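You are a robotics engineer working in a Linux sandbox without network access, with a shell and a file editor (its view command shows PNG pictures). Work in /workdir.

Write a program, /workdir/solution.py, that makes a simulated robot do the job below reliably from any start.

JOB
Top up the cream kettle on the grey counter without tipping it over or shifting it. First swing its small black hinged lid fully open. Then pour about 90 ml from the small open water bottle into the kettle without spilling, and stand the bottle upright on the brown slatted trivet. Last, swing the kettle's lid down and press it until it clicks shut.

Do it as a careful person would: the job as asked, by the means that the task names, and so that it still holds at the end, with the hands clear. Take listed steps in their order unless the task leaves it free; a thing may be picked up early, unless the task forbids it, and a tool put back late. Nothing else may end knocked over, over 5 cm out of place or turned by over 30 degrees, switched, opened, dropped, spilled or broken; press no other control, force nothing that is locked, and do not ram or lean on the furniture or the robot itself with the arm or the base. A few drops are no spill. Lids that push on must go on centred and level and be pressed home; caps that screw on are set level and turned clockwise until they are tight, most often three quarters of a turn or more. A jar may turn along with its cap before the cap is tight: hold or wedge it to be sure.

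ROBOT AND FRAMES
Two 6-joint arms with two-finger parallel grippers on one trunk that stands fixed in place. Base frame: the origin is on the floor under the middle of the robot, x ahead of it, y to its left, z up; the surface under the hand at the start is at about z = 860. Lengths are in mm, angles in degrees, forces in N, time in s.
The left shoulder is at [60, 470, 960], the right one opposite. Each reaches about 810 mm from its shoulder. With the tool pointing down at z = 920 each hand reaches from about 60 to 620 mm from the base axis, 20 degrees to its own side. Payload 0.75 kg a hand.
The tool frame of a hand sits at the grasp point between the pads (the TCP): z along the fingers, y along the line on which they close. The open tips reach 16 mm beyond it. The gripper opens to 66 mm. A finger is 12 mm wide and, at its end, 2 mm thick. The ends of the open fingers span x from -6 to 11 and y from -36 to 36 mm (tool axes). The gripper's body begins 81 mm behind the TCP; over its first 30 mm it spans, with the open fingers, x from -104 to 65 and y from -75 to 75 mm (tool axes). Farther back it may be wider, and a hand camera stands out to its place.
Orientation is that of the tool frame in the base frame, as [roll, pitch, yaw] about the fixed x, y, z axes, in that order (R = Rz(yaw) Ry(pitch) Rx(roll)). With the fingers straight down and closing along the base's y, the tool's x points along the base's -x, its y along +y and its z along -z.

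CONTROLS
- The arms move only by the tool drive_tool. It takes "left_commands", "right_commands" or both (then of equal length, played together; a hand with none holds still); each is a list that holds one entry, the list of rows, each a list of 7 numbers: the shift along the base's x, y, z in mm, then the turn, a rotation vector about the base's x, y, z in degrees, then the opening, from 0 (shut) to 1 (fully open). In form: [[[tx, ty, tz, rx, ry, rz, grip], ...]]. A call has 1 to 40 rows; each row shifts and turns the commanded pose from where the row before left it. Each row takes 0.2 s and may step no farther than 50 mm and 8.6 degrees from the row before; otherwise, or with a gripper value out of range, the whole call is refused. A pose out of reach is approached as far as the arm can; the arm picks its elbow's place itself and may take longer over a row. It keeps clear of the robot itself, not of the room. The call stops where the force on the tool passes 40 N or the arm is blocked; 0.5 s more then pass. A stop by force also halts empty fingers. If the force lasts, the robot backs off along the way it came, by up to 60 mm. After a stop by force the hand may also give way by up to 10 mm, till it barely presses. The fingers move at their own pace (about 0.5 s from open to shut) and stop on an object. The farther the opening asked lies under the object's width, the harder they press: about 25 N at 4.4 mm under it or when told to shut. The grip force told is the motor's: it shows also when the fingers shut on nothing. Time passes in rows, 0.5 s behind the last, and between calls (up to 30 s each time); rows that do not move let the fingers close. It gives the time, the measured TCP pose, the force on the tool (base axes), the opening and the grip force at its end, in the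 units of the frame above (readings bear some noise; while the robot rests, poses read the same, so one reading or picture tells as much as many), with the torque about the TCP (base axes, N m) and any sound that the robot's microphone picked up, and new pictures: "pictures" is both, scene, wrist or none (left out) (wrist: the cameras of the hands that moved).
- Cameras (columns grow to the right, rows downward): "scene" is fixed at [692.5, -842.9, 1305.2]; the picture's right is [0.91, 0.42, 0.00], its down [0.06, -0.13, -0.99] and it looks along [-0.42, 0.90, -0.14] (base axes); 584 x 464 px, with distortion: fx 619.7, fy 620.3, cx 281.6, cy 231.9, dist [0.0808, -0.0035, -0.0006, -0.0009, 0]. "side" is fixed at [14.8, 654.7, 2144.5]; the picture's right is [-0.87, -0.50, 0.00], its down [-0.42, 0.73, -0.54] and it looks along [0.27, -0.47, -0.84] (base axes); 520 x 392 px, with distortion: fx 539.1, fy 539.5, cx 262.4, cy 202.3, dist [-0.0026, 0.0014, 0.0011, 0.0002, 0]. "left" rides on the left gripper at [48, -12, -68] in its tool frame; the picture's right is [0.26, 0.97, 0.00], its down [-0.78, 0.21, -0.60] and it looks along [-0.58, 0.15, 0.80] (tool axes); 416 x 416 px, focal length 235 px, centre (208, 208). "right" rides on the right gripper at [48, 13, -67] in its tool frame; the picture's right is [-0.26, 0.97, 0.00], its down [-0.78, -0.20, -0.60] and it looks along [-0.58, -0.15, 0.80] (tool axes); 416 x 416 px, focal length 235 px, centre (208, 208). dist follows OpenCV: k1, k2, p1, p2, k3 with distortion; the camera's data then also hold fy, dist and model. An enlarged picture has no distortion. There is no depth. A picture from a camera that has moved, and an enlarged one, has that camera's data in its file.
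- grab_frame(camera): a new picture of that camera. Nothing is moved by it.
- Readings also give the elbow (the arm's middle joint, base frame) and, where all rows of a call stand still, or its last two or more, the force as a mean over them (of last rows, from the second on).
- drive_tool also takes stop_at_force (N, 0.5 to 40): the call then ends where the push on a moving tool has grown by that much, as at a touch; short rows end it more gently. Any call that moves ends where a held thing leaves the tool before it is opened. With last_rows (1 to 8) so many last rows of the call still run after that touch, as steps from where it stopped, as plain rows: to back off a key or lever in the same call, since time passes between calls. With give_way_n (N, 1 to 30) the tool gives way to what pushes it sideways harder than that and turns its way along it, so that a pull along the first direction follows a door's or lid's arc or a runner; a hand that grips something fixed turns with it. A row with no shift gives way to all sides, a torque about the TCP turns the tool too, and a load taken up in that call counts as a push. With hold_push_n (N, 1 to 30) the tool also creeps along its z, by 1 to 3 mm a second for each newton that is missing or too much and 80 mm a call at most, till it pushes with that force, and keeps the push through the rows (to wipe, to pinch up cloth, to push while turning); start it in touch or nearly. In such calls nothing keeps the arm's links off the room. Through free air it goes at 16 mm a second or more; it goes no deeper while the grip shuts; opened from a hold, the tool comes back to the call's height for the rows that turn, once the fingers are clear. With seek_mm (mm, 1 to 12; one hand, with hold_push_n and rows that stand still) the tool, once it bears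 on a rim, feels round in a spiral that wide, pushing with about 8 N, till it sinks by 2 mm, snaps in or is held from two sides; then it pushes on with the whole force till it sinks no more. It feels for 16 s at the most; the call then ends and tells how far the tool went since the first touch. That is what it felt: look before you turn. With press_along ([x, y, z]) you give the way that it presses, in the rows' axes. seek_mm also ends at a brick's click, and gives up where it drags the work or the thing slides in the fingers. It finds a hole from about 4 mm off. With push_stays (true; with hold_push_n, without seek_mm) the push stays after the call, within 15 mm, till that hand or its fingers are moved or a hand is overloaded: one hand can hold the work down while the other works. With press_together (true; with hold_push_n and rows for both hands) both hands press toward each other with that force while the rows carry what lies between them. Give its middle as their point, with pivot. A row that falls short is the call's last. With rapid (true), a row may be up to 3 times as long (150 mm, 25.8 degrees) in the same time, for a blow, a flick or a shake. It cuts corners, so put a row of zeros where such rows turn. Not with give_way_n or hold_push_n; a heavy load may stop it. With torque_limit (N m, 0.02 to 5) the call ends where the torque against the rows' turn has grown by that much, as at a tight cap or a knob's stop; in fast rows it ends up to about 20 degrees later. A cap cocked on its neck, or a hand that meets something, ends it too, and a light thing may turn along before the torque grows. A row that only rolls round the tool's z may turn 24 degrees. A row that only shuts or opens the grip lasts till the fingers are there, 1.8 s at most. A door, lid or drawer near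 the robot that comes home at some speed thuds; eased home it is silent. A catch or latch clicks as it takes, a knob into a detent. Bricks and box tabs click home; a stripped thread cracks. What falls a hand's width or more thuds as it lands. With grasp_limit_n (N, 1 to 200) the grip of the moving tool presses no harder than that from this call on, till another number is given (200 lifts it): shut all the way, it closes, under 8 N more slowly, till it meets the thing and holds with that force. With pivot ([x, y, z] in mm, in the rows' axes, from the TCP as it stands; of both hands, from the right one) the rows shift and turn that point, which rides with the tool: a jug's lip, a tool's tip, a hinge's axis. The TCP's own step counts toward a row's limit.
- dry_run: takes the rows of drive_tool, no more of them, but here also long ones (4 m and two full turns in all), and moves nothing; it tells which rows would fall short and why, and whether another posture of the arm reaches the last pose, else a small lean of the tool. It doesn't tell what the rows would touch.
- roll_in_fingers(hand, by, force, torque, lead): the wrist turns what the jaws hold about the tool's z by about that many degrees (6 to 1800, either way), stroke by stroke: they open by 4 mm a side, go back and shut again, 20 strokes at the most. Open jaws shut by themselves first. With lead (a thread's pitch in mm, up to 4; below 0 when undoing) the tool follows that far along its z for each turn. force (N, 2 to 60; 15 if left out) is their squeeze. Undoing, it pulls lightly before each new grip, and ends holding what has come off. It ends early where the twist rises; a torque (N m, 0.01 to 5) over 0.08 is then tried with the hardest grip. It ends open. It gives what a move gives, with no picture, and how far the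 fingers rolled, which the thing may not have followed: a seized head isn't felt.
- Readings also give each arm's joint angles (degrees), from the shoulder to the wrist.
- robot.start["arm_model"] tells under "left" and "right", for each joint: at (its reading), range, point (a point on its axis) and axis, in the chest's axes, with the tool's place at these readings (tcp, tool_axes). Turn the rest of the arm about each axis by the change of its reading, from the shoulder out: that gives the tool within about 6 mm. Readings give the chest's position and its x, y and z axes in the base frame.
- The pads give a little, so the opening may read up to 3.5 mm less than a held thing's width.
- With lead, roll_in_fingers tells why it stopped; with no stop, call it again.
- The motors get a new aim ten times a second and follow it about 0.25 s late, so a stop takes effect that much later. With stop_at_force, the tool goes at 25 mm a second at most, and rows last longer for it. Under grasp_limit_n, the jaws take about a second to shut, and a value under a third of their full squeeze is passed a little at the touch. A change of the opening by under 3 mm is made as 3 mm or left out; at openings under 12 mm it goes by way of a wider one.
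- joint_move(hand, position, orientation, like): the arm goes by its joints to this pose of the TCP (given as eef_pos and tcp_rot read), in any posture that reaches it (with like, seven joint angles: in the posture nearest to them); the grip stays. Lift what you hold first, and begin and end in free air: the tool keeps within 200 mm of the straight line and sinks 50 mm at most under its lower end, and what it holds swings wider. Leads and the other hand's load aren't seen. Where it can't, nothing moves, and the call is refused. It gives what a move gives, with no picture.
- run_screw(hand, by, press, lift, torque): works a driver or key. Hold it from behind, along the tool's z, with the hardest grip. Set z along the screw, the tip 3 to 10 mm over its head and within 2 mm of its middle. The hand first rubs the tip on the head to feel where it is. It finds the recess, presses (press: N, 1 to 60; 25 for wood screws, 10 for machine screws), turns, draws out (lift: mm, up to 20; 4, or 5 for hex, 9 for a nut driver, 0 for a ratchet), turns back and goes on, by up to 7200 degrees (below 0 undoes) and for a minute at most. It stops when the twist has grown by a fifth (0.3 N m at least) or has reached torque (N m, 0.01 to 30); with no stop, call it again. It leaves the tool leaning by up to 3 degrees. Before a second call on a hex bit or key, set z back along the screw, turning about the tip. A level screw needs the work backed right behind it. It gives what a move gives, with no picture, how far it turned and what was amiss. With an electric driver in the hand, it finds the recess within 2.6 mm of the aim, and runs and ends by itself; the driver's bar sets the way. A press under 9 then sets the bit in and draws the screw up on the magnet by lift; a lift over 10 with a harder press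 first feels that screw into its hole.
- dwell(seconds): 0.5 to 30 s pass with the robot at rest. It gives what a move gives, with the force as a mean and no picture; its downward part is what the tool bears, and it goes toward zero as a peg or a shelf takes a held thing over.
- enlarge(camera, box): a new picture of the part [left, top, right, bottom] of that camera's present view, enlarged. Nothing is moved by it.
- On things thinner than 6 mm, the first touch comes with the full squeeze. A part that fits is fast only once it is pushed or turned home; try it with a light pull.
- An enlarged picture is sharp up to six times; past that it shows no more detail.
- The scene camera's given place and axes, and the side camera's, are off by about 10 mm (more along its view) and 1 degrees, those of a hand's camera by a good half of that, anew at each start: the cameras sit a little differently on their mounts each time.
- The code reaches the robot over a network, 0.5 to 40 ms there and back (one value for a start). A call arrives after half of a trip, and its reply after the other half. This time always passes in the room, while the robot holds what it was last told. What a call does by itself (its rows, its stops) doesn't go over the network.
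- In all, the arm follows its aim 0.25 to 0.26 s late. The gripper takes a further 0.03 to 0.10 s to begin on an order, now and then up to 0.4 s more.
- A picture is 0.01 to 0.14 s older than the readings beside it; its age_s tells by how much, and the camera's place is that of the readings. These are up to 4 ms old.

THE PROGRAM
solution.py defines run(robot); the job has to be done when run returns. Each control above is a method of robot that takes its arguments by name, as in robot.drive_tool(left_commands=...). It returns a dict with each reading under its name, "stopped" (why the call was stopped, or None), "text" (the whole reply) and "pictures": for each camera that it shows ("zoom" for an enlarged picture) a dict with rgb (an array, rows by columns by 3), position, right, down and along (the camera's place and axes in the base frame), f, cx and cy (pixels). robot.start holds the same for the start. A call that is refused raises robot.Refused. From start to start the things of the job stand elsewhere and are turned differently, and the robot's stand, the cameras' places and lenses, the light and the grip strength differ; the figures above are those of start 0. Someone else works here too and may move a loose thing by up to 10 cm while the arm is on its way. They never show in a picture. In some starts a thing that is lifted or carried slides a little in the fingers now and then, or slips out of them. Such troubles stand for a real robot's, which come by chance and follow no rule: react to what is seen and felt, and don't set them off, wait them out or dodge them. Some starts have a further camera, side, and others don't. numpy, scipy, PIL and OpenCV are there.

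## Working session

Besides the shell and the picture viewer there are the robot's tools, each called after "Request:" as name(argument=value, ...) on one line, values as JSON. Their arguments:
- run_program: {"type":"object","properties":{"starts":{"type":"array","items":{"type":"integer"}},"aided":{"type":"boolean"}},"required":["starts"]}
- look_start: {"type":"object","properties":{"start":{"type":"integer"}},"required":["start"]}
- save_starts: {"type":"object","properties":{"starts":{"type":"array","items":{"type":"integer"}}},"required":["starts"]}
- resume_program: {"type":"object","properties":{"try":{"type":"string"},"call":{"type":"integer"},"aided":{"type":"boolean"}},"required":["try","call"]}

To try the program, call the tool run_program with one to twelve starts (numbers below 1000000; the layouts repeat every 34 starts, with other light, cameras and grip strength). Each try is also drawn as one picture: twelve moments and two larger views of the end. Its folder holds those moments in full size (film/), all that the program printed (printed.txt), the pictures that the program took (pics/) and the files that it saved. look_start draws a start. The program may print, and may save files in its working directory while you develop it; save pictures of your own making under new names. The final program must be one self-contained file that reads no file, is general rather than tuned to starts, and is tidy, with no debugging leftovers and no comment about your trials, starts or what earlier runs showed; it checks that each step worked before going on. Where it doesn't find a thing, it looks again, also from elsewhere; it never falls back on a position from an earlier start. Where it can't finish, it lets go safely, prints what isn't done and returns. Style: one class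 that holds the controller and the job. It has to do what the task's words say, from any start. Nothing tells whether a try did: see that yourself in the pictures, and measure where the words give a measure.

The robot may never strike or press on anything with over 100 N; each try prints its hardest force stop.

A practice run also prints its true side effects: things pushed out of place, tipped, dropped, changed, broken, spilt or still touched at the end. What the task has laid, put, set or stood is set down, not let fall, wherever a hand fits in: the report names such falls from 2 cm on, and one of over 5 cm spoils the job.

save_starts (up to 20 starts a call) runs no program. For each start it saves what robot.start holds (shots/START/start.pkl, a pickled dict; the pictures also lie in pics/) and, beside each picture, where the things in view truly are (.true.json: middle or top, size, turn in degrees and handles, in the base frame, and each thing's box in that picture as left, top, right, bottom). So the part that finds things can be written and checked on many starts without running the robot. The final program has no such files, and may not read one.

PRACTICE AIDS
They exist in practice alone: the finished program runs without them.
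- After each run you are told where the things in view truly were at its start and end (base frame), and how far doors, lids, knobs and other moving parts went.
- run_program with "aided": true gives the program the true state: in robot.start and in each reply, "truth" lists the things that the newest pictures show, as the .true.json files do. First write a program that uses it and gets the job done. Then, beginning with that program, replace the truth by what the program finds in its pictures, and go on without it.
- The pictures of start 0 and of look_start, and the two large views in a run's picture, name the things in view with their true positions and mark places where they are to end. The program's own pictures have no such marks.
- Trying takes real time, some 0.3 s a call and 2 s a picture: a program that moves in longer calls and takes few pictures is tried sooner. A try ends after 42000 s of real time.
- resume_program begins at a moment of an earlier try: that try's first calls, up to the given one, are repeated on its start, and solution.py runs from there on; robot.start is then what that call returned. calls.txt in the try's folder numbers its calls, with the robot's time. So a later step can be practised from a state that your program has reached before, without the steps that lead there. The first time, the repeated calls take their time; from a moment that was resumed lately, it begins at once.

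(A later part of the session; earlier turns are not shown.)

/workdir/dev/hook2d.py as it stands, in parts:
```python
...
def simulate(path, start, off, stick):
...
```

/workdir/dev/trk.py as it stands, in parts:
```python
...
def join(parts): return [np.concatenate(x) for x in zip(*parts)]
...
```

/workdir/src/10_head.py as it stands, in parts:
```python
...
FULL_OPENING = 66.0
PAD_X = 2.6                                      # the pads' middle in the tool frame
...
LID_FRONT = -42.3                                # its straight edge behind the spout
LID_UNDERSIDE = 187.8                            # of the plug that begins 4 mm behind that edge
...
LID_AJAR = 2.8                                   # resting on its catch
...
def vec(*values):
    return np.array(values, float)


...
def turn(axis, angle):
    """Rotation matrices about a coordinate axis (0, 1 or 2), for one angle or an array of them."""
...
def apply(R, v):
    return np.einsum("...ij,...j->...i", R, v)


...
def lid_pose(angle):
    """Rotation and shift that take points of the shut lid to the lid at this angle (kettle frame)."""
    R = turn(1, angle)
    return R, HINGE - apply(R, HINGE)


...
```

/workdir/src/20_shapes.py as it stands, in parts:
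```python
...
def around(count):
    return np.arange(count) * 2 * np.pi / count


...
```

```bash
cd /workdir; cat src/60_bottle.py src/70_job.py; cat dev/x14.py; cat /tmp/hk.py
```

```text
    # ------------------------------------------------------------ handling the bottle

    def holding(self, hand, held, R, t):
        """Joint angles that bring a bottle, held so, to the poses R, t."""
        R = R @ held[0].T
        return self.solve(hand, t - apply(R, held[1]), R, -1)

    def bottle_pose(self):
        if not self.held:
            return self.resting_pose("bottle")
        hand, R, t = self.held
        p, axes = self.pose(hand)
        return axes @ R, axes @ t + p

    def plan_stand(self, hand, held, foot, picking):
        """Cost and heading of the best way for a hand to hold a bottle that stands at foot."""
        headings = heading(foot - self.shoulder[hand]) + np.arange(-110, 111, 5.0)
        R = turn(2, headings)[:, None]
        way = np.array([(0, 0, 0), (0, 0, 40), (0, 0, 80)]
                       + ([(-55, 0, 64), (-115, 0, 46)] if picking else [(0, 0, 135)]))
        q = self.holding(hand, held, R, foot + apply(R, way))
        good = self.feasible(q)
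        if not good.any():
            return math.inf, None
        q, headings = q[good], headings[good]
        gap = self.clearance(hand, q, FULL_OPENING, skip=("bottle", "arm", "load")).min(1)
        cost = np.where(gap > 12, self.strain(q) + 0.1 * np.abs(q[:, 0, 3]) + np.maximum(25 - gap, 0), math.inf)
        return cost.min(), headings[cost.argmin()]

    def pick(self, hand, pitch):
        """Takes the standing bottle, after a first look from as far back as the arm allows, in case it was
        moved. It barely fits between the fingers, so they go round its neck and slide down from there."""
        held = bottle_grip(pitch)
        facing = self.plan_stand(hand, held, self.bottle_pose()[1], True)[1]
        self.park(OTHER[hand])
        upright = turn(2, facing)
        axes = upright @ held[0].T
        away, standoffs = -direction(facing) - 0.3 * UP, (115, 55)
        neck = self.standing(self.bottle, GRIP_HEIGHT + 80)[1] - axes @ BOTTLE_HOLD
        for far in (150, 170, 190):
            q = self.solve(hand, neck + np.linspace(115, far, 4)[:, None] * away, axes, -1)
            if self.feasible(q) and self.clearance(hand, q).min() > 20:
                standoffs = (far, 115, 55)
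        shift = self.close_in(hand, "bottle", ((GRIP_HEIGHT + 80) * UP, axes, BOTTLE_HOLD, -1), away, standoffs)
        if shift is None:
            return False
        p = self.standing(self.bottle, GRIP_HEIGHT)[1] + shift - axes @ BOTTLE_HOLD
        self.glide(hand, p + 80 * UP, axes, 10, 1.5)
        self.glide(hand, p + 45 * UP, axes, 10, 1.0)
        self.glide(hand, p, axes, 8)
        if not 46 < self.set_opening(hand, 0, grasp_limit_n=BOTTLE_SQUEEZE) < 63:
            self.let_go(hand)
            return False
        now, axes = self.pose(hand)
        self.held = (hand, axes.T @ upright, BOTTLE_HOLD - (GRIP_HEIGHT + now[2] - p[2]) * axes.T @ UP)
        self.glide(hand, now + CARRY_HEIGHT * UP, speed=8)
        self.check_hold()
        return True

    def grip_height(self):
        return (BOTTLE_HOLD - self.held[2]) @ self.held[1][:, 2]

    def slide(self):
        """How far the bottle has slid along its axis since the hold was last noted."""
        hand, R, t = self.held
        width = self.reading[hand + "_opening"]
        if width < 46:
            return np.interp(-width / 2 - 2, -BOTTLE_R[2:-1], BOTTLE_Z[2:-1]) - self.grip_height()
        axes, eye = self.mount[hand]
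        slides = np.arange(80, 160) - self.grip_height()
        score, slide = slide_in_view(self.snapshot(hand), axes.T @ R, axes.T @ (t - eye), slides)
        return slide if score > 0.35 else 0.0

    def check_hold(self):
        """Looks whether the upright bottle has slid in the fingers, and if so raises it again by as much."""
        first = self.grip_height()
        for _ in range(3):
            (hand, R, t), slide = self.held, self.slide()
            if abs(slide) < 5:
                break
            self.held = (hand, R, t - slide * R[:, 2])
            if self.bottle_pose()[1][2] < COUNTER_Z + 2:
                raise Slipped
            self.glide(hand, self.pose(hand)[0] + slide * UP, speed=8)
        return self.grip_height() != first

    def let_go(self, hand):
        """Opens the fingers round the standing bottle and leaves it upward."""
        self.new_place("bottle", np.r_[self.bottle_pose()[1][:2], 0])
        self.held = None
        self.relax(hand)
        self.set_opening(hand, FULL_OPENING, grasp_limit_n=200)
        p = self.pose(hand)[0]
        self.retreat(hand, np.maximum(p, (-999, -999, COUNTER_Z + LIP[1] + 35)))

    def carry(self, foot, facing):
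        """Takes the held bottle, upright, to foot, round what is in the way, and keeps an eye on the hold.
        Returns whether it got there."""
        hand = self.held[0]

        def joints(places):
            return self.holding(hand, self.held[1:], turn(2, places[:, 3]), places[:, :3])

        def between(a, b):
            return np.linspace(a, b, int(np.abs((b - a) / (14, 14, 14, 4)).max()) + 3)

        def fits(a, b):
            places = between(a, b)
            q = joints(places)
            if not (joint_room(q).min() > -2 and np.abs(q[:, 4]).min() > 6 and np.abs(np.diff(q, axis=0)).max() < 25):
                return False
            need = np.minimum.reduce([np.full(len(q), 25.0)] + [
                room - 2 + 0.2 * np.abs(places - end).max(1) for end, room in zip(ends, rooms)])
            return (self.clearance(hand, q, FULL_OPENING, skip=("bottle",)) > need).all()

        def sample_via(place, spread):
            via = place + spread * self.random.normal(size=4) * vec(70, 70, 50 * (spread > 0.7), 30)
            return np.maximum(via, (-999, -999, ends[:, 2].min(), -999))

        self.park(OTHER[hand])
        radial = heading(foot - self.shoulder[hand])
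        for _ in range(6):
            R, t = self.bottle_pose()
            ends = np.array([np.r_[t, radial + wrap(heading(R[:, 0]) - radial)],
                             np.r_[foot, radial + wrap(facing - radial)]])
            rooms = self.clearance(hand, joints(ends), FULL_OPENING, skip=("bottle",))
            waypoints = self.route(*ends, fits, sample_via)
            if waypoints is None:
                break
            path = joints(np.vstack([between(a, b)[1:] for a, b in zip([ends[0]] + waypoints, waypoints)]))
            if not any(bool(self.follow(hand, piece, 18, 4)) | self.check_hold()
                       for piece in np.array_split(path, 1 + len(path) // 12)):
                return True
        return False

    def hover(self, foot):
        """Brings the held bottle over foot, ready to be stood there; returns its heading, or None."""
        facing = self.plan_stand(self.held[0], self.held[1:], foot, False)[1]
        return facing if facing is not None and self.carry(foot + CARRY_HEIGHT * UP, facing) else None

    def put(self, foot):
        """Lowers the held bottle at foot till what is under it takes it over, and lets go."""
        hand, facing = self.held[0], self.hover(foot)
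        if facing is None:
            return False
        R = turn(2, facing)
        descent = foot + np.linspace(CARRY_HEIGHT, 22, 4)[:, None] * UP
        self.follow(hand, self.holding(hand, self.held[1:], R, descent), 10)
        self.check_hold()
        self.settle(hand, self.holding(hand, self.held[1:], R, foot + 20 * UP), 2.0, 3)
        for height in np.arange(16, -25, -3.0):
            q = self.holding(hand, self.held[1:], R, foot + height * UP)
            if self.follow(hand, q, 3, learn=False) and height < 6 or self.bottle_pose()[1][2] - foot[2] > height + 6:
                break
        self.let_go(hand)
        return True

    # ------------------------------------------------------------ pouring

    def measure_water(self, hand):
        """Reads the water's level in the upright bottle from three or more sides, with a free hand."""
        volumes = np.array([water_below(0, level) for level in LEVELS])
        possible = volumes < min(self.water, default=999) + 9
        profiles = []
        for attempt in range(9):
            R, t = self.bottle_pose()
            ahead, elevations = R[:, 0] * bool(self.held), (14, 22, 30)[attempt % 3] + vec(-3, 3)
            if not self.look_at(
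                    hand, t + 45 * UP, (250, 320, 400, 500, 620, 750), elevations, ("bottle",), novelty=0.6,
                    liking=lambda eye: 25 * unit(eye - t) @ ahead - 0.04 * np.linalg.norm(eye - t, axis=1)):
                continue
            view = self.snapshot(hand, t + 104 * UP, 135)
            fit = self.match(view, "bottle", R, t, 22)
            if fit:
                profiles.append(level_scores(view, fit["R"], fit["t"]) * possible)
                level = agreed_level(profiles)
                if level is not None:
                    self.water.append(water_below(0, level))
                    return True
            elif not self.held:
                self.sight(self.snapshot(hand), "bottle")
        return False

    def missing(self):
        """Millilitres still to be poured, by the last measuring."""
        return POUR_ML - self.water[0] + self.water[-1]

    def poured_enough(self):
        return len(self.water) > len(self.tilts) and self.missing() < POUR_TOLERANCE

    def next_tilt(self):
        """The tilt for the next helping: a cautious one at first, then corrected by what the last one gave."""
        error, share = 0.0, 0.55
        for before, after, tilt in zip(self.water, self.water[1:], self.tilts):
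            if tilt is not None:
                error = tilt - pouring_tilt(before, max(before - after, 0.0))
                share = 0.97 if before - after > 12 else max(share, 0.7)
        return min(pouring_tilt(self.water[-1], share * self.missing()) + error, MAX_TILT)

    def plan_pour(self, hand, held):
        """Cost of the best way to pour with a hand, and that way: the aim in the kettle's opening, the
        azimuth and the side."""
        R, t = self.standing(self.kettle)
        offset, azimuth, side = grid((-12, -3, 6), self.kettle[2] + np.arange(-120, 121, 10),
                                     (-100, -90, -78, -66, 66, 78, 90, 100))
        aim = t + RIM_Z * UP + offset[:, None] * R[:, 0]
        tilts = vec(0, 15, 30, 45, 58, 70, 80, 90, 100)
        axes, feet = pour_poses(aim[:, None], azimuth[:, None], side[:, None], tilts)
        q = self.holding(hand, held, axes, feet)
        approach = np.linspace(self.bottle_pose()[1], feet[:, 0], 20)[..., :2]
        detour = 0.03 * np.linalg.norm(approach[-1] - approach[0], axis=1) + 0.25 * np.maximum(
            140 - np.linalg.norm(approach - t[:2], axis=2).min(0), 0)
        good = np.flatnonzero(self.feasible(q))
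        if not len(good):
            return math.inf, None
        gap = self.clearance(hand, q[good], FULL_OPENING, held, skip=("bottle", "arm")).min(1)
        cost = np.where(gap > 8, 2 * self.strain(q[good]) + 2 * np.maximum(18 - gap, 0) + (
            0.3 * np.abs(np.abs(side) - 90) + 0.06 * np.abs(wrap(azimuth - self.kettle[2])) + 0.2 * np.abs(offset + 3)
            + 0.05 * np.abs(q[:, -1, 3]) + detour)[good], math.inf)
        best = good[cost.argmin()]
        return cost.min(), (aim[best], azimuth[best], side[best])

    def tilt(self):
        return math.degrees(math.acos(min(self.bottle_pose()[0][2, 2], 1.0)))

    def tip(self, way, end, spin=4.0):
        """Tilts the held bottle along its way over the kettle; returns whether it got there."""
        for _ in range(2):
            hand, start = self.held[0], self.tilt()
            tilts = np.linspace(start, end, int(abs(end - start) / 3) + 2)[1:]
            path = self.holding(hand, self.held[1:], *pour_poses(*way, tilts))
            if joint_room(path).min() > -4.5 and not self.follow(hand, path, 12, spin):
                return True
        return False

    def pour_helping(self, way, tilt):
        """Tilts the bottle, lets the water run and rights it. The time makes up for a tilt that is a little off."""
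        hand = self.held[0]
        self.tilts.append(None)
        sound = self.tip(way, tilt - 28) and abs(self.slide()) < 12
        if sound and self.tip(way, tilt - 9) and self.tip(way, tilt - 1, 1.5):
            for _ in range(5):
                left = tilt - self.tilt()
                if left < 0.15:
                    break
                q = self.holding(hand, self.held[1:], *pour_poses(*way, vec(tilt - 0.7 * left, tilt)))
                self.send(hand, [self.command[hand] + q[1] - q[0]], 20, 5)
            short = float(np.clip(tilt - self.tilt(), -0.8, 0.25))
            self.tilts[-1] = self.tilt() + short
            self.wait(POUR_TIME * math.exp(short) - 1.5)
        if not any(self.tip(way, 0.0) for _ in range(2)):
            raise Trouble("the arm was held up over the kettle")

    def pour(self):
        """Pours in helpings, as long as the hold is sound and the level in the held bottle can be read."""
        hand, watcher = self.held[0], OTHER[self.held[0]]
        for _ in range(8):
            way = self.plan_pour(hand, self.held[1:])[1]
            if self.poured_enough() or way is None or self.grip_height() > GRIP_HEIGHT + 25:
                return
            planned, height = self.kettle, self.grip_height()
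            if not self.carry(pour_poses(*way, vec(0))[1][0], way[1] + way[2]):
                return
            self.locate(watcher, "kettle")
            self.park(watcher)
            self.check_hold()
            if np.linalg.norm(self.kettle - planned) > 8 or self.grip_height() != height:
                continue
            self.pour_helping(way, self.next_tilt())
            self.check_hold()
            if not self.measure_water(watcher):
                return

    # ------------------------------------------------------------ the bottle's way from hand to hand

    def free_spots(self):
        """Places on the counter between the things, and a cost for what the overview shows at each."""
        xs = self.kettle[0], self.bottle[0], self.trivet[0]
        spots = np.stack(grid(np.arange(min(xs), max(xs) + 30, 30), np.arange(-180, 121, 30), [COUNTER_Z]), -1)
        free = ((self.obstacle_distance(spots + 100 * UP, ("room", "bottle")) > 75)
                & (np.linalg.norm(spots[:, :2] - self.trivet[:2], axis=1) > 145))
        steps = np.arange(-50, 51, 5)
        uv = pixels(self.overview, to_camera(self.overview, spots[:, None] + np.stack(grid(steps, steps, [0]), -1)))
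        grey = np.log(self.overview["images"][0] + 10)
        contrast = np.abs(cv2.GaussianBlur(grey, (0, 0), 1.5) - cv2.GaussianBlur(grey, (0, 0), 6))
        clutter = np.where(in_picture(self.overview, uv), sample(contrast, uv), 0.1).max(1)
        cost = 150 * np.minimum(clutter, 0.2) + 0.02 * np.linalg.norm(spots[:, :2] - self.bottle[:2], axis=1)
        return spots[free], cost[free]

    def plan_leg(self, failed):
        """The next grip on the bottle (hand and pitch), whether to pour with it, and where to stand it.
        Where no one hand does it all, the bottle changes hands on the counter."""
        grips = [(hand, bottle_grip(pitch)) for hand, pitch in product(HANDS, GRIP_PITCHES)]
        spots, clutter = self.free_spots()
        places = np.vstack([self.bottle_pose()[1], spots, self.standing(self.trivet, TRIVET_TOP)[1]])
        take, stand = (np.array([[self.plan_stand(*grip, foot, picking)[0] for foot in places] for grip in grips])
                       for picking in (True, False))
        take += 25 + 30 * np.bincount(failed, minlength=len(grips))[:, None]
        stand[:, 1:-1] += clutter
        to_finish = np.r_[(take + stand[:, -1:]).min(0)[:-1], 0]
        costs = [take[:, :1] + stand + to_finish]
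        if not self.poured_enough():
            pour = np.array([self.plan_pour(*grip)[0] for grip in grips])[:, None]
            to_pour = np.r_[(take + pour + (stand + to_finish).min(1, keepdims=True)).min(0)[:-1], math.inf]
            costs = [take[:, :1] + stand + to_pour, costs[0] + pour]
        pours, grip, place = np.unravel_index(np.argmin(costs), np.shape(costs))
        if np.min(costs) == math.inf:
            raise Trouble("no hand can do it with the bottle where it stands")
        return grip, pours, None if place == len(places) - 1 else places[place]

    def put_on_trivet(self):
        """Stands the held bottle on the trivet, once the free hand has seen that it is still there."""
        for _ in range(3):
            foot = self.standing(self.trivet, TRIVET_TOP)[1]
            if self.hover(foot) is None:
                return False
            self.find_trivet(OTHER[self.held[0]])
            if np.linalg.norm((self.trivet - foot)[:2]) < 20:
                break
        return self.put(foot)

    def do_leg(self, hand, pitch, pours, spot):
        """Picks, pours and puts as planned; returns whether that went well. If not, the bottle goes back."""
        if not self.pick(hand, pitch):
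            return False
        helpings = len(self.tilts)
        if pours:
            self.pour()
        if pours and len(self.tilts) == helpings:
            done = False
        elif spot is None:
            done = self.poured_enough() and self.put_on_trivet()
        else:
            done = self.put(spot)
        if not done and not self.put_aside():
            raise Trouble("the bottle can't be stood anywhere")
        return done

    def put_aside(self):
        """Stands the held bottle where it was taken from, or else on a free spot."""
        spots, cost = self.free_spots()
        return any(self.put(foot) for foot in [self.resting_pose("bottle")[1], *spots[np.argsort(cost)[:4]]])

    def top_up(self):
        self.locate("left", "bottle")
        failed = []
        for _ in range(10):
            if len(self.water) == len(self.tilts) and not any(self.measure_water(hand) for hand in HANDS):
                raise Trouble("the water's level can't be made out")
            grip, pours, spot = self.plan_leg(failed)
            hand = HANDS[grip // len(GRIP_PITCHES)]
            try:
                if not self.do_leg(hand, GRIP_PITCHES[grip % len(GRIP_PITCHES)], pours, spot):
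                    failed.append(grip)
            except Slipped:
                self.let_go(hand)
            self.locate(hand, "bottle")
            self.find_trivet(hand)
            if self.poured_enough() and np.linalg.norm((self.bottle - self.trivet)[:2]) < 30:
                return self.park(hand)
        raise Trouble("the bottle could not be handled")

    # ------------------------------------------------------------ the job

    def withdraw(self):
        """Stands the bottle down if it is held, and takes both hands away."""
        with suppress(Trouble, self.robot.Refused):
            try:
                if self.held:
                    self.put_aside()
            except Slipped:
                self.let_go(self.held[0])
        for hand in HANDS:
            if not (self.held and self.held[0] == hand):
                self.set_opening(hand, FULL_OPENING)
                self.travel(hand, self.home[hand])

    def run(self):
        """Does the steps in their order. Whatever goes wrong, it lets go safely and tells what is left."""
        steps = ((self.survey, "finding the things"), (self.open_lid, "opening the lid"),
                 (self.top_up, "pouring and standing the bottle on the trivet"), (self.close_lid, "shutting the lid"))
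        for index, (step, _) in enumerate(steps):
            try:
                step()
            except Exception as trouble:
                print(f"Stopped: {trouble}. Not done: {'; '.join(name for _, name in steps[index:])}.")
                return self.withdraw()
        print(f"Done: about {POUR_ML - self.missing():.0f} ml poured, bottle on the trivet, lid shut.")


def run(robot):
    KettleJob(robot).run()
class Lid(Dev):
    offset = vec(0, 0, 0); hooking = False; split = False
    def close_lid(self): pass
    def close_in(self, hand, thing, *a):
        s = super().close_in(hand, thing, *a)
        return s if s is None or not self.hooking else s + self.standing(self.kettle)[0] @ self.offset
    def hook_lid(self, *a):
        self.hooking = True
        try: return super().hook_lid(*a)
        finally: self.hooking = False
    def note(self, hand, q, name):
        self.call('grab_frame', camera=hand)
        R, t = self.standing(self.kettle); p, A = self.pose(hand); pe, Ae = forward(self.shoulder[hand], q)[:2]
        self.say('WORKED', name, 'off', self.offset, 'err', (p - pe) @ R, self.truth())
    def work_along(self, hand, path, speed):
        if not self.hooking: return super().work_along(hand, path, speed)
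        cuts = [0] + ([15, 20] if self.lid < 40 else [5, 10]) * self.split + [len(path)]
        for a, b in zip(cuts, cuts[1:]):
            super().work_along(hand, path[a:b], speed); self.note(hand, path[b - 1], '%s %d' % ('open' if self.lid < 40 else 'shut', b))
    def cycle(self, end):
        hand = self.swing_lid(end, []); self.call('grab_frame', camera=hand); self.say('AFTER', self.truth())
        self.lid = LID_OPEN if self.T['kettle lid']['now'] > 60 else LID_AJAR
    def top_up(self):
        self.water = [90, 0]
        for off, split in (((3, -3, 2), 0), ((0, 0, -3), 1), ((-3, 3, -2), 0), ((3, 3, 3), 0), ((3, -3, -2), 0), ((0, 0, 4), 0)):
            self.offset = vec(*off); self.split = split
            if self.lid > 40: self.cycle(LID_AJAR - 1)
            self.cycle(LID_OPEN + 1)
class Full(Dev):
    def note(self, hand, name):
        self.call('grab_frame', camera='scene'); self.say('WORKED', name, self.truth())
    def work_along(self, hand, path, speed):
        super().work_along(hand, path[:14], speed); self.note(hand, 'mid'); super().work_along(hand, path[14:], speed); self.note(hand, 'end')
    def leave_knob(self, hand, *a):
        self.note(hand, 'before leaving'); super().leave_knob(hand, *a)
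def _w(self):
    self.say('WITHDRAW', traceback.format_exc()[-900:]); KettleJob.withdraw(self)
Dev.withdraw = _w
def run(robot):
    K = [t for t in robot.start['truth'] if t['name'] == 'kettle'][0]
    d = (Lid if abs(K['yaw']) < 20 and K['centre'][1] < -150 else Full)(robot)
    try: d.run()
    except Exception: d.say(traceback.format_exc()[-900:]); print('CRASH')
    finally: d.save()
import sys
src = sys.argv[1]
exec(open('/workdir/dev/off.py').read().replace('/workdir/src/', '/workdir/%s/' % src))
for n in range(34):
    J = KettleJob(FakeRobot(n)); J.kettle, J.bottle, J.trivet = places_of(truth_of(n))
    out = []
    for lid, end in ((LID_AJAR, 83), (LID_OPEN, 1.8)):
        J.lid = lid
        if end < 10: J.bottle = J.trivet.copy()
        p = J.plan_pinch(lid, end, []); h = J.plan_hook(lid, end, [])
        cp = min([x[0] for x in p], default=999); ch = min([x[0] for x in h], default=999)
        b = min(h, key=lambda x: x[0], default=None)
        out.append('pinch %4.0f hook %4.0f n%3d %s %s' % (cp, ch, len(h), 'HOOK' if ch < cp else '    ', '' if b is None else b[1][0] + ' yaw %3.0f' % np.degrees(np.arctan2(*b[3].args[2][0][1::-1, 2]))))
    print(n, J.kettle.round(), ' | '.join(out), flush=True)
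```

```bash
cd /workdir; cat dev/hook2d.py; timeout 550 python3 /tmp/hk.py src
```

```text
"""planar quasi-static check of the hook's paths"""
exec(open('/workdir/dev/off.py').read())
xs = np.linspace(-42.3, 58, 22)
dome = [(x, lid_top(abs(x))) for x in xs]
knob = [(-17.7, 205.3), (-17.7, 214), (-23, 216), (-24.3, 219), (-23, 222), (-19, 223), (-6, 223), (-2.4, 222), (-1.1, 219), (-2.4, 216), (-7.7, 214), (-7.7, 205.8)]
LID = np.array([(-42.3, 194)] + [p for p in dome if p[0] < -18] + knob + [p for p in dome if p[0] > -7] + [(58, 194), (52.7, 194), (52.7, 187.8), (-38.3, 187.8), (-38.3, 194)], np.float32)
RES = 0.25; G0 = vec(-120, 100)
img = np.zeros((1000, 1000), np.uint8); cv2.fillPoly(img, [np.round((LID - G0) / RES).astype(np.int32)], 1)
SD = (cv2.distanceTransform(1 - img, cv2.DIST_L2, 5) - cv2.distanceTransform(img, cv2.DIST_L2, 5)) * RES
def sd(P):
    ij = np.round((P - G0) / RES).astype(int); ok = (ij >= 0).all(-1) & (ij < 1000).all(-1); ij = np.clip(ij, 0, 999)
    return np.where(ok, SD[ij[..., 1], ij[..., 0]], 99)
TH = np.arange(2.8, 82.01, 0.2); RL, TL = lid_pose(TH)
def fingers(tip, axes, hold):
    w = abs(hold[1]); m = np.arange(0, 70, 0.7); out = []
    for s in (np.sign(hold[1]), -np.sign(hold[1])):
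        P = np.vstack([np.c_[PAD_X + 0 * m, s * (w + 0 * m), 16.7 - m], np.c_[PAD_X + 0 * m, s * (w + 2.1 + 0.407 * m), 16.7 - m]])
        out.append((P - hold) @ axes.T + tip)
    return out
def gaps(F): return sd(np.einsum('tji,tnj->tni', RL, F[None] - TL[:, None])[..., ::2]).min(1)
def simulate(path, start, off, stick):
    _, tips, axes, hold = path; k = np.abs(TH - start).argmin(); jam = 0; fall = 0; spout = 99; upper = 99; rec = []
    for i in range(len(tips) - 1):
        for s in np.arange(0, 1, 0.2) + 0.2:
            A = from_rotvec(s * to_rotvec(axes[i + 1] @ axes[i].T)) @ axes[i]
            lo, up = fingers(tips[i] + s * (tips[i + 1] - tips[i]) + off, A, hold)
            gl, gu = gaps(lo), gaps(up); g = np.minimum(gl, gu)
            if g[k] < 0:
                near = np.arange(max(k - 12, 0), min(k + 13, len(TH))); free = near[g[near] >= 0]
                k = free[np.abs(free - k).argmin()] if len(free) else near[g[near].argmax()]
                if TH[k] < 75 or start > 40: jam = max(jam, -g[k])
            k0 = k
            while TH[k] < stick and k > 0 and g[k - 1] >= 0: k -= 1
            fall = max(fall, TH[k0] - TH[k])
            if TH[k] < 20: upper = min(upper, gu[k])
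            z = lo[(lo[:, 0] < -62) & (lo[:, 0] > -80), 2]; spout = min(spout, z.min(initial=999) - 193)
            rec.append((lo, up, TH[k]))
    return dict(end=TH[k], jam=jam, fall=fall, spout=spout, upper=upper, rec=rec)
def plot(r, name, every=25):
    ims = []
    for lo, up, th in r['rec'][::every] + r['rec'][-1:]:
        im = np.full((400, 400, 3), 255, np.uint8); px = lambda P: np.round((P - (-110, 350)) * (2, -2)).astype(np.int32)
        R, t = lid_pose(th); cv2.polylines(im, [px((np.c_[LID[:, 0], 0 * LID[:, 0], LID[:, 1]] @ R.T + t)[:, ::2])], True, (0, 0, 0))
        for F in (lo, up): cv2.polylines(im, [px(np.vstack([F[:100][::-1], F[100:]])[:, ::2])], False, (0, 0, 255))
        cv2.polylines(im, [px(np.array([(-62, 160), (-76, 191), (-50, 195), (60, 195), (63, 160)]))], False, (200, 100, 0)); ims.append(im)
    while len(ims) % 5: ims.append(ims[0] * 0)
    cv2.imwrite(name, np.vstack([np.hstack(ims[i:i + 5]) for i in range(0, len(ims), 5)]))
if __name__ == '__main__':
    offs = [(0, 0)] + [(5 * math.cos(a), 5 * math.sin(a)) for a in around(8)]
    for start, end in ((2.8, 83), (82, 1.8)):
        for pitch in (30, 36, 42)[:: 1 if start > 40 else 2]:
            for stick in (50, 78)[start < 40:]:
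                rs = [simulate(hook_path(start, end, 0, pitch, 1), start, vec(x, 0, z), stick) for x, z in offs]
                print(start, 'pitch', pitch, 'stick', stick, *[(k + ' ' + ' '.join('%.0f' % r[k] for r in rs) + ' |') for k in ('end', 'jam', 'fall', 'spout', 'upper')], flush=True)
    plot(simulate(hook_path(82, 1.8, 0, 42, 1), 82, vec(0, 0, 0), 50), '/tmp/m.png')
0 [423. -88.  46.] pinch   12 hook   33 n 80      r yaw   0 | pinch   25 hook   39 n 84      r yaw   0
1 [ 514. -155. -151.] pinch    7 hook  999 n  0       | pinch    1 hook  999 n  0      
2 [ 600. -307.  103.] pinch   -0 hook  999 n  0       | pinch    0 hook  999 n  0      
3 [ 620. -317.  178.] pinch    9 hook  999 n  0       | pinch    2 hook  999 n  0      
4 [ 540. -237.  154.] pinch    1 hook  999 n  0       | pinch    1 hook  999 n  0      
5 [ 532. -242.    6.] pinch  999 hook   35 n 70 HOOK r yaw   0 | pinch  999 hook   38 n 68 HOOK r yaw   0
6 [ 522. -128.  -83.] pinch    1 hook  999 n  0       | pinch    1 hook  999 n  0      
7 [ 361. -162.   96.] pinch    7 hook   34 n 47      r yaw   0 | pinch    8 hook   35 n 49      r yaw   0
8 [479.  -9.  73.] pinch   12 hook   52 n 52      r yaw  -8 | pinch    9 hook   91 n 14      r yaw -16
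9 [ 451. -226.  -62.] pinch   -1 hook  109 n  6      r yaw  32 | pinch   -1 hook   85 n  8      r yaw  32
10 [ 497. -134.  101.] pinch   11 hook   70 n 27      r yaw -24 | pinch   11 hook   67 n 27      r yaw -24
11 [ 485. -219.   17.] pinch  999 hook   35 n 71 HOOK r yaw   0 | pinch  999 hook   36 n 72 HOOK r yaw   0
12 [ 489.  -36. -167.] pinch    8 hook  999 n  0       | pinch    8 hook  999 n  0      
13 [ 395. -136. -156.] pinch    1 hook  999 n  0       | pinch    1 hook  999 n  0      
14 [ 445.  -89. -152.] pinch    2 hook  999 n  0       | pinch    1 hook  999 n  0      
15 [470. -47. -77.] pinch    2 hook   94 n 20      l yaw  16 | pinch    3 hook  999 n  0      
16 [ 568.  -98. -179.] pinch   10 hook  999 n  0       | pinch   10 hook  999 n  0      
17 [463. -16. -15.] pinch   20 hook   73 n 51      l yaw -16 | pinch   20 hook  108 n 22      l yaw -24
18 [562. -55.  90.] pinch   94 hook  135 n  8      r yaw -32 | pinch   71 hook  152 n  2      r yaw -32
19 [ 389. -144.  159.] pinch    1 hook  999 n  0       | pinch    2 hook  999 n  0      
20 [ 602. -180.   18.] pinch  999 hook   46 n 72 HOOK r yaw   0 | pinch  999 hook   76 n 25 HOOK r yaw   8
21 [ 596. -302. -170.] pinch    5 hook  999 n  0       | pinch    1 hook  999 n  0      
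22 [435. -45. -89.] pinch    1 hook   79 n 36      l yaw  16 | pinch    1 hook  117 n  8      l yaw  24
23 [ 504.    7. -157.] pinch    9 hook  999 n  0       | pinch    9 hook  999 n  0      
24 [414. -56. -79.] pinch    1 hook   59 n 46      l yaw   8 | pinch    1 hook  107 n 10      l yaw  16
25 [ 570. -239.   83.] pinch   17 hook   65 n 36      r yaw -24 | pinch   15 hook   64 n 35      r yaw -16
26 [ 506.  -46. -129.] pinch   17 hook  999 n  0       | pinch   10 hook  999 n  0      
27 [ 626. -188.  163.] pinch    9 hook  999 n  0       | pinch    9 hook  999 n  0      
28 [ 482.   -5. -101.] pinch   12 hook  117 n 20      l yaw  32 | pinch   10 hook  125 n  8      l yaw  32
29 [ 635. -216.  101.] pinch   11 hook  999 n  0       | pinch   12 hook  999 n  0      
30 [ 542. -264.   -4.] pinch  999 hook   35 n 69 HOOK r yaw   0 | pinch  999 hook   38 n 63 HOOK r yaw   0
31 [ 373. -196.  129.] pinch   -1 hook   65 n  9      r yaw -24 | pinch    1 hook   54 n 15      r yaw -16
32 [412. -35.  41.] pinch    3 hook   36 n 79      r yaw   0 | pinch    3 hook   43 n 77      r yaw   0
33 [526. -44.  71.] pinch   22 hook   63 n 42      r yaw -16 | pinch   33 hook  104 n 10      r yaw -16
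```

```bash
cd /workdir; timeout 550 python3 dev/hook2d.py; cat dev/dbg.py; cat dev/x7.py
```

```text
2.8 pitch 30 stick 78 end 82 80 80 82 82 82 82 82 82 | jam 0 0 0 0 0 0 0 0 0 | fall 0 0 0 0 0 0 0 0 0 | spout 1 3 6 6 2 -2 -5 -4 -1 | upper 8 12 13 12 9 5 3 5 8 |
2.8 pitch 42 stick 78 end 82 80 80 82 82 82 82 82 82 | jam 0 0 0 0 0 0 0 0 0 | fall 0 0 0 0 0 0 0 0 0 | spout 1 3 6 6 2 -2 -5 -4 -1 | upper 8 12 13 12 9 5 3 5 8 |
82 pitch 30 stick 50 end 3 3 3 3 3 3 3 3 3 | jam 0 4 5 5 5 5 0 0 2 | fall 23 23 13 26 23 21 23 23 23 | spout 1 3 6 6 2 -2 -5 -4 -1 | upper 8 12 -3 31 26 -5 3 5 8 |
82 pitch 30 stick 78 end 3 3 3 3 3 3 3 3 3 | jam 0 4 3 0 0 0 0 0 2 | fall 15 11 16 18 19 16 13 9 10 | spout 1 3 6 6 2 -2 -5 -4 -1 | upper 8 12 13 12 9 5 3 5 8 |
82 pitch 36 stick 50 end 3 3 3 3 3 3 3 3 3 | jam 0 4 5 5 5 5 0 0 2 | fall 23 23 13 26 23 21 23 23 23 | spout 1 3 6 6 2 -2 -5 -4 -1 | upper 8 12 -3 31 26 -5 3 5 8 |
82 pitch 36 stick 78 end 3 3 3 3 3 3 3 3 3 | jam 0 4 3 0 0 0 0 0 2 | fall 17 14 16 19 20 19 17 15 13 | spout 1 3 6 6 2 -2 -5 -4 -1 | upper 8 12 13 12 9 5 3 5 8 |
82 pitch 42 stick 50 end 3 3 3 3 3 3 3 3 3 | jam 0 4 5 5 5 5 0 0 2 | fall 23 23 13 26 23 21 23 23 23 | spout 1 3 6 6 2 -2 -5 -4 -1 | upper 8 12 -3 31 26 -5 3 5 8 |
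82 pitch 42 stick 78 end 3 3 3 3 3 3 3 3 3 | jam 0 4 3 0 0 0 0 0 2 | fall 19 15 17 19 21 21 20 17 16 | spout 1 3 6 6 2 -2 -5 -4 -1 | upper 8 12 13 12 9 5 3 5 8 |


import pickle, sys, time, traceback
np.set_printoptions(suppress=True, linewidth=200, precision=1)
T0 = time.time()
class Dev(KettleJob):
    def __init__(self, robot):
        self.log = []; self.trace = []; self.txt = open('dev.txt', 'w'); self.ncall = 0; self.tag = ''
        super().__init__(robot)
        self.T = {}
        for t in robot.start.get('truth', []): self.T.setdefault(t['name'], t)
        self.K0 = None
    def say(self, *a): print('[%d %.0f %.0fm]' % (self.ncall, self.reading['t'], (time.time() - T0) / 60), *[('%.2f' % x if isinstance(x, (float, np.floating)) else x) for x in a], file=self.txt, flush=True)
    def call(self, name, **k):
        self.ncall += 1
        t0, s0 = time.time(), self.reading['t']
        try: r = super().call(name, **k)
        except self.robot.Refused as e:
            self.say('REFUSED', name, str(e)[:150]); raise
        if time.time() - t0 > 200: self.say('SLOW', name, 'wall %.0f sim %.1f' % (time.time() - t0, r.get('t', s0) - s0), 'tilt %.0f' % self.tilt() if self.held else '')
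        if r['stopped']: self.say('STOP', name, str(r['stopped'])[:90])
        for l in r['text'].splitlines():
            if not l.startswith(('t:', 'left', 'right', 'chest', 'taken', 'stop')) and l.strip(): self.say('TEXT', l[:200]) if 'times;' not in l else 0
        for t in r.get('truth') or []: self.T[t['name']] = t
        return r
    def send(self, hand, commands, *a, **k):
        r = super().send(hand, commands, *a, **k)
        self.trace.append(dict(n=self.ncall, t=self.reading['t'], hand=hand, cmd=self.command[hand].copy(), q=self.motor_angles(hand), pose=self.pose(hand), F=self.reading[hand + '_wrist_force'], T=self.reading[hand + '_wrist_torque'], tag=self.tag, stopped=r, payload=self.payload(hand), op=self.reading[hand + '_opening']))
        return r
    def make_view(self, hand, picture):
        v = super().make_view(hand, picture)
        self.log.append(dict(n=self.ncall, t=self.reading['t'], pic=picture, view={k: x for k, x in v.items() if k not in ('images', 'free', 'rgb', 'blurred', 'picture')}, mount=self.mount[hand], op=self.reading[hand + '_opening'],
            T={k: self.T.get(k) for k in ('kettle', 'kettle lid', 'small water bottle', 'metal trivet')}, kettle=self.kettle, bottle=self.bottle, trivet=self.trivet, lid=self.lid, held=self.held, tag=self.tag, poses={h: self.pose(h) for h in HANDS}))
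        return v
    def true_places(self):
        T = self.T; g = lambda n, f: f(T[n]) if n in T else vec(0, 0, 0)
        return (g('kettle', lambda t: vec(*(np.array(t['centre'][:2]) - 28.5 * direction(t['yaw'])[:2]), t['yaw'])), g('small water bottle', lambda t: vec(*t['centre'][:2], 0)), g('metal trivet', lambda t: vec(*t['centre'][:2], t['yaw'])))
    def state(self, h):
        r = self.reading
        return 'F %s T %s op %.1f gf %.1f' % (r[h + '_wrist_force'], r[h + '_wrist_torque'], r[h + '_opening'], r[h + '_grip_force'])
    def truth(self):
        if 'kettle' not in self.T: return ''
        K = self.true_places()[0]
        if self.K0 is None: self.K0 = K
        return 'TRUE lid %.1f kshift %s tilt %.0f' % (self.T.get('kettle lid', {}).get('now', -9), K - self.K0, self.T['kettle']['tilt'])
    def save(self): pickle.dump(self.log, open('log.pkl', 'wb')); pickle.dump(self.trace, open('trace.pkl', 'wb'))
    def store(self):
        keys = ('command', 'mount', 'home', 'opening', 'lag_trim', 'calibration', 'sightings', 'places', 'visited', 'kettle', 'bottle', 'trivet', 'lid', 'held', 'K0', 'T', 'ncall', 'shoulder', 'lens', 'water', 'current', 'overview', 'tilts')
        pickle.dump({k: getattr(self, k) for k in keys}, open('state%d.pkl' % self.ncall, 'wb')); self.say('STORED', 't', self.reading['t'])
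    @classmethod
    def load(cls, robot, path):
        self = cls.__new__(cls); self.log = []; self.trace = []; self.txt = open('dev.txt', 'w'); self.tag = ''; self.heard = ''; self.water = []; self.tilts = []
        self.robot = robot; self.reading = dict(robot.start); self.random = np.random.default_rng(0)
        self.lens = {h: (416, 235.0, vec(208, 208)) for h in HANDS}
        self.__dict__.update(pickle.load(open(path, 'rb'))); return self
    def record(self, view, thing, fit, moved):
        R, t = self.seen_pose(view, fit); before = getattr(self, thing); super().record(view, thing, fit, moved)
        self.say(' rec', view['hand'][0], thing[0], 'q%.2f/%d' % (fit['quality'], fit['support']), 'mis %.0f' % self.sightings[-1]['misfit'], 'pre', '' if before is None else (R @ fit['middle'] + t - self.standing(before, fit['middle'][2])[1]).round(), ('err', getattr(self, thing) - self.true_places()[thing == 'bottle']) if self.T else getattr(self, thing), 'MOVED' * bool(moved))
def traced(name, show=lambda self, a, r: r):
    def f(self, *a, **k):
        old, self.tag = self.tag, name if name not in ('sight', 'look_at', 'travel', 'pinch_knob') else self.tag
        try: r = getattr(KettleJob, name)(self, *a, **k)
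        finally: self.tag = old
        s = show(self, a, r)
        if s is not None: self.say(name, *(s if isinstance(s, tuple) else (s,)))
        return r
    if hasattr(KettleJob, name): setattr(Dev, name, f)
traced('sight', lambda s, a, r: 'FAILED' if r is None else None)
traced('look_at', lambda s, a, r: None if r else 'FAILED')
traced('travel', lambda s, a, r: None if r else 'FAILED')
traced('search_trivet', lambda s, a, r: (r[0], r[1] if r[1] is None else r[1] - s.true_places()[2]))
traced('calibrate_mount', lambda s, a, r: None if r else 'FAILED')
traced('close_in', lambda s, a, r: 'NONE' if r is None else r)
traced('plan_lever', lambda s, a, r: r[:2])
traced('pinch_lid', lambda s, a, r: (a[0], s.state(a[0])))
traced('hook_lid', lambda s, a, r: (a[0], a[2][0][:, 2], a[3][1], a[4], s.state(a[0])))
traced('check_hold', lambda s, a, r: ('SLID to', s.grip_height(), slip(s)) if r else None)
traced('let_go', lambda s, a, r: None)
traced('pinch_knob', lambda s, a, r: s.state(a[0]))
traced('measure_lid', lambda s, a, r: (r, s.truth()))
traced('survey', lambda s, a, r: (s.calibration['left'][:6], s.calibration['right'][:6], s.truth()))
for n in ('unlatch', 'swing_lid', 'press_home'): traced(n, lambda s, a, r: None)
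traced('plan_stand', lambda s, a, r: None)
traced('plan_pour', lambda s, a, r: None)
def slip(s):
    if not s.held or 'small water bottle' not in s.T: return ''
    R, t = s.bottle_pose(); T = s.T['small water bottle']
    return 'true-est %s tilt %s/%.0f' % (np.array(T['centre']) - t - 104 * R[:, 2], T['tilt'], s.tilt())
traced('pick', lambda s, a, r: (r, a, s.state(a[0])))
traced('put', lambda s, a, r: s.bottle)
traced('carry', lambda s, a, r: None if r else 'FAILED')
traced('do_leg', lambda s, a, r: None if r else 'FAILED')
traced('measure_water', lambda s, a, r: (r, np.array(s.water), slip(s)))
traced('pour_helping', lambda s, a, r: (a[1], s.tilts[-1], 'az %d side %d' % (wrap(a[0][1] - s.kettle[2]), a[0][2])))
traced('plan_leg', lambda s, a, r: r)
traced('top_up', lambda s, a, r: ('POURED', s.water[0] - s.water[-1], s.T.get('small water bottle', {}).get('centre'), s.T.get('metal trivet', {}).get('centre')))

_agreed = agreed_level
def agreed_level(profiles):
    r = _agreed(profiles); p = profiles[-1]
    DEV[0].say('  level view %.2f (%.2f)' % (LEVELS[p.argmax()], p.max()), '' if r is None else '-> %.2f' % r); return r
DEV = []
_slide, _lidv = slide_in_view, lid_in_view
def slide_in_view(*a):
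    r = _slide(*a)
    if r[0] < 0.45 or abs(r[1]) > 5: DEV[0].say('  slide view', *r, 'at tilt %.0f' % DEV[0].tilt())
    return r
def lid_in_view(*a):
    r = _lidv(*a); DEV[0].say('  lid view', *r); return r
_load = Dev.load.__func__; _init = Dev.__init__
def load(cls, *a): DEV[:] = [_load(cls, *a)]; return DEV[0]
def init(self, robot): DEV[:] = [self]; _init(self, robot)
Dev.load = classmethod(load); Dev.__init__ = init
for _n in ('survey', 'open_lid', 'top_up'):
    def _f(self, _g=getattr(Dev, _n)):
        _g(self); self.store()
    setattr(Dev, _n, _f)
def _w(self):
    self.say('WITHDRAW', traceback.format_exc()[-900:]); KettleJob.withdraw(self)
Dev.withdraw = _w
def run(robot):
    d = Dev(robot)
    try: d.run()
    except Exception: d.say(traceback.format_exc()[-900:]); print('CRASH')
    finally: d.save()
```

View /tmp/m.png

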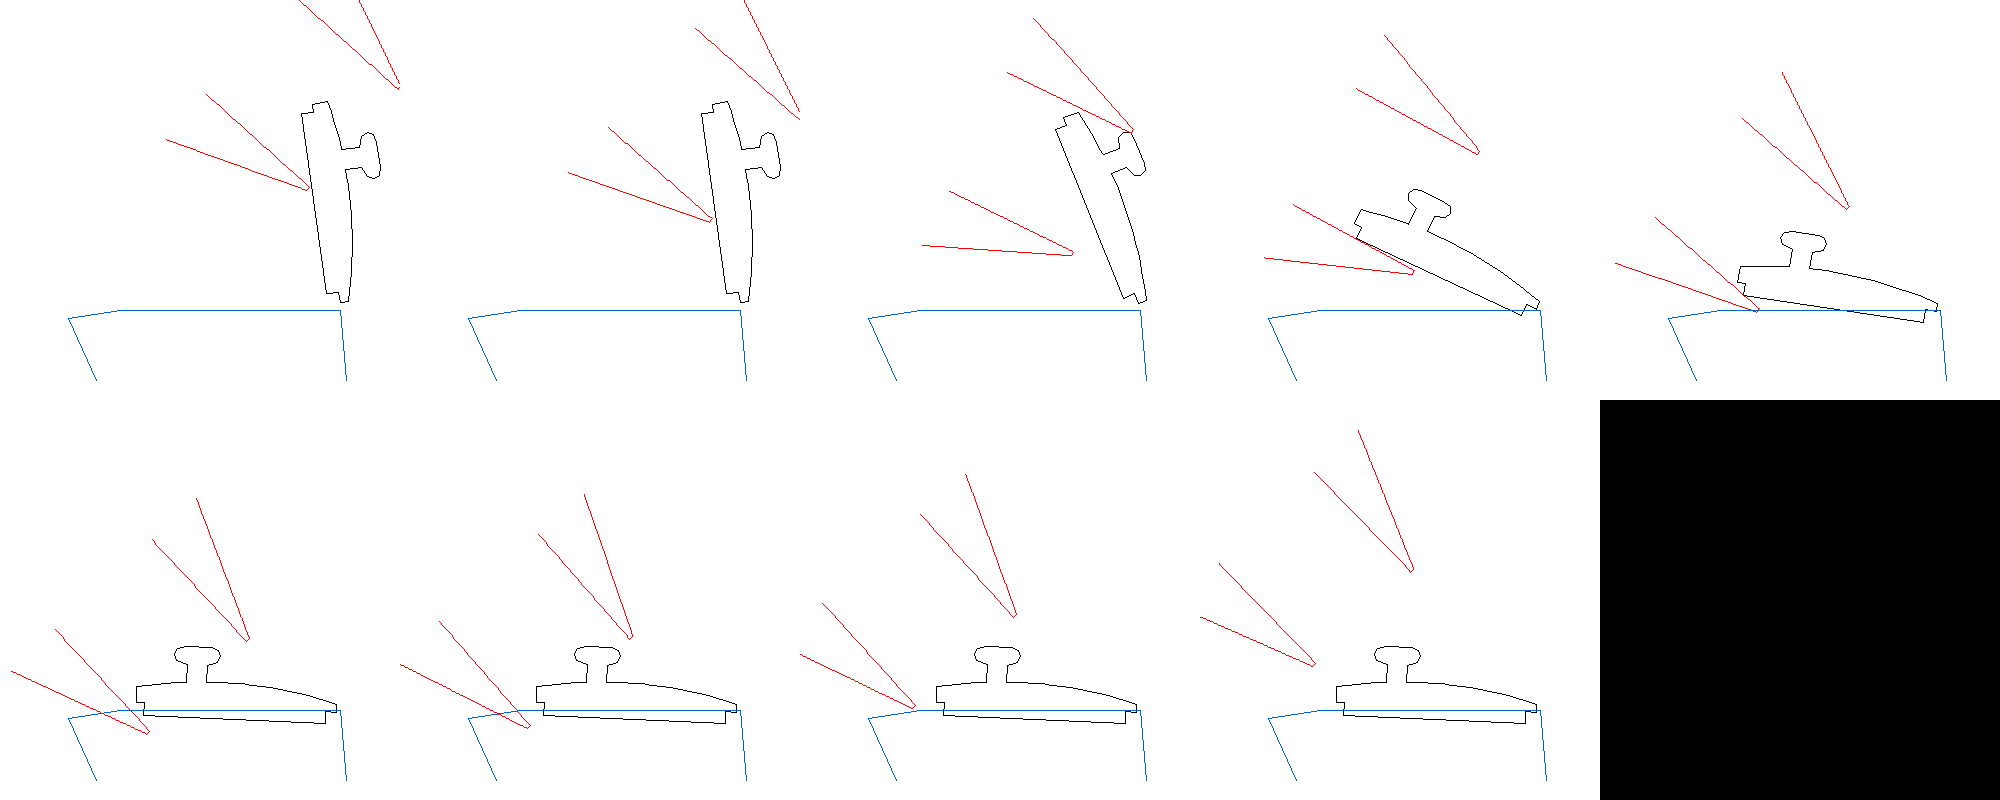

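```bash
cd /workdir; cat > /tmp/scan.py <<'E'
import sys
src=open('/workdir/dev/hook2d.py').read().split("if __name__")[0]
exec(src)
from multiprocessing import Pool
def path(start,pitch,h,d0,k2,k1):
    keys = [(LID_AJAR, -11, 25, 46), (LID_AJAR, -10, 3, 48), (LID_AJAR, -2, -6, 49), (LID_AJAR, 8, -8, 47),(9, 13, -6, 41)]
    depth = d0 + FULL_OPENING * math.sin(math.radians(start - pitch))
    keys += [k1, k2, (start, depth, h, pitch), (start, depth - 16, h, pitch)]
    keys.reverse()
    legs = [np.linspace(a, b, 6)[1:] for a, b in zip(keys, keys[1:])]
    angles, depths, heights, pitches = np.vstack([keys[:1]] + legs).T
    R, t = lid_pose(angles)
    tips = apply(R, np.c_[LID_FRONT + depths, 0 * depths, LID_UNDERSIDE + heights]) + t
    axes = turn(1, 90.0 + pitches) @ turn(2, 90.0)
    return angles, tips, axes, vec(PAD_X, -FULL_OPENING / 2, 16.7)
offs = [(0, 0)] + [(4 * math.cos(a), 4 * math.sin(a)) for a in around(8)]
def job(a):
    out=[]
    for stick in (60,70):
        rs=[simulate(path(82,42,*a),82,vec(x,0,z),stick) for x,z in offs]
        out.append('stick %d '%stick+' '.join(k + ' ' + ' '.join('%.0f' % r[k] for r in rs) + ' |' for k in ('end', 'jam', 'fall')))
    return a,out
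A=[(h,d0,k2,k1) for h in (-1,-4) for d0 in (14,) for k2 in ((50,60,0,26),(50,56,0,26),(52,58,0,30),(48,60,0,22)) for k1 in ((24,38,0,28),)]
with Pool(4) as p:
    for a,o in p.imap(job,A): print(a); [print('   ',x) for x in o]
E
nproc; timeout 560 python3 /tmp/scan.py
```

```text
2
(-1, 14, (50, 60, 0, 26), (24, 38, 0, 28))
    stick 60 end 3 3 3 3 3 3 3 3 3 | jam 0 3 5 5 0 5 0 0 2 | fall 22 22 13 26 30 22 21 21 21 |
    stick 70 end 3 3 3 3 3 3 3 3 3 | jam 0 3 2 0 0 0 0 0 2 | fall 18 17 23 24 23 20 19 17 16 |
(-1, 14, (50, 56, 0, 26), (24, 38, 0, 28))
    stick 60 end 3 3 3 3 3 3 3 3 3 | jam 5 5 5 5 0 5 5 0 2 | fall 10 12 13 26 30 22 6 22 22 |
    stick 70 end 3 3 3 3 3 3 3 3 3 | jam 0 3 2 0 0 0 5 0 2 | fall 23 23 24 25 25 24 6 19 19 |
(-1, 14, (52, 58, 0, 30), (24, 38, 0, 28))
    stick 60 end 3 3 3 3 3 3 3 3 3 | jam 0 3 5 5 0 5 0 0 2 | fall 23 22 13 26 30 22 22 22 22 |
    stick 70 end 3 3 3 3 3 3 3 3 3 | jam 0 3 2 0 0 5 0 0 2 | fall 20 20 25 26 26 22 19 18 18 |
(-1, 14, (48, 60, 0, 22), (24, 38, 0, 28))
    stick 60 end 3 3 3 3 3 3 3 3 3 | jam 5 3 5 0 0 5 0 0 2 | fall 10 21 13 30 29 22 21 20 20 |
    stick 70 end 3 3 3 3 3 3 3 3 3 | jam 0 3 2 0 0 0 0 0 2 | fall 19 16 19 20 20 21 19 17 16 |
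(-4, 14, (50, 60, 0, 26), (24, 38, 0, 28))
    stick 60 end 3 3 3 3 3 3 3 3 3 | jam 0 0 5 5 0 5 0 0 0 | fall 22 22 13 26 30 22 21 21 21 |
    stick 70 end 3 3 3 3 3 3 3 3 3 | jam 0 0 0 0 0 0 0 0 0 | fall 18 17 23 24 23 20 19 17 16 |
(-4, 14, (50, 56, 0, 26), (24, 38, 0, 28))
    stick 60 end 3 3 3 3 3 3 3 3 3 | jam 5 5 5 5 0 5 5 0 0 | fall 10 12 13 26 30 22 6 22 22 |
    stick 70 end 3 3 3 3 3 3 3 3 3 | jam 0 0 0 0 0 0 5 0 0 | fall 23 23 24 25 25 24 6 19 19 |
(-4, 14, (52, 58, 0, 30), (24, 38, 0, 28))
    stick 60 end 3 3 3 3 3 3 3 3 3 | jam 0 0 5 5 0 5 0 0 0 | fall 23 22 13 26 30 22 22 22 22 |
    stick 70 end 3 3 3 3 3 3 3 3 3 | jam 0 0 0 0 0 5 0 0 0 | fall 20 20 25 26 26 22 20 18 18 |
(-4, 14, (48, 60, 0, 22), (24, 38, 0, 28))
    stick 60 end 3 3 3 3 3 3 3 3 3 | jam 5 0 5 0 0 5 0 0 0 | fall 10 21 13 30 29 22 21 20 20 |
    stick 70 end 3 3 3 3 3 3 3 3 3 | jam 0 0 0 0 0 0 0 0 0 | fall 19 16 19 20 20 21 19 17 16 |
```

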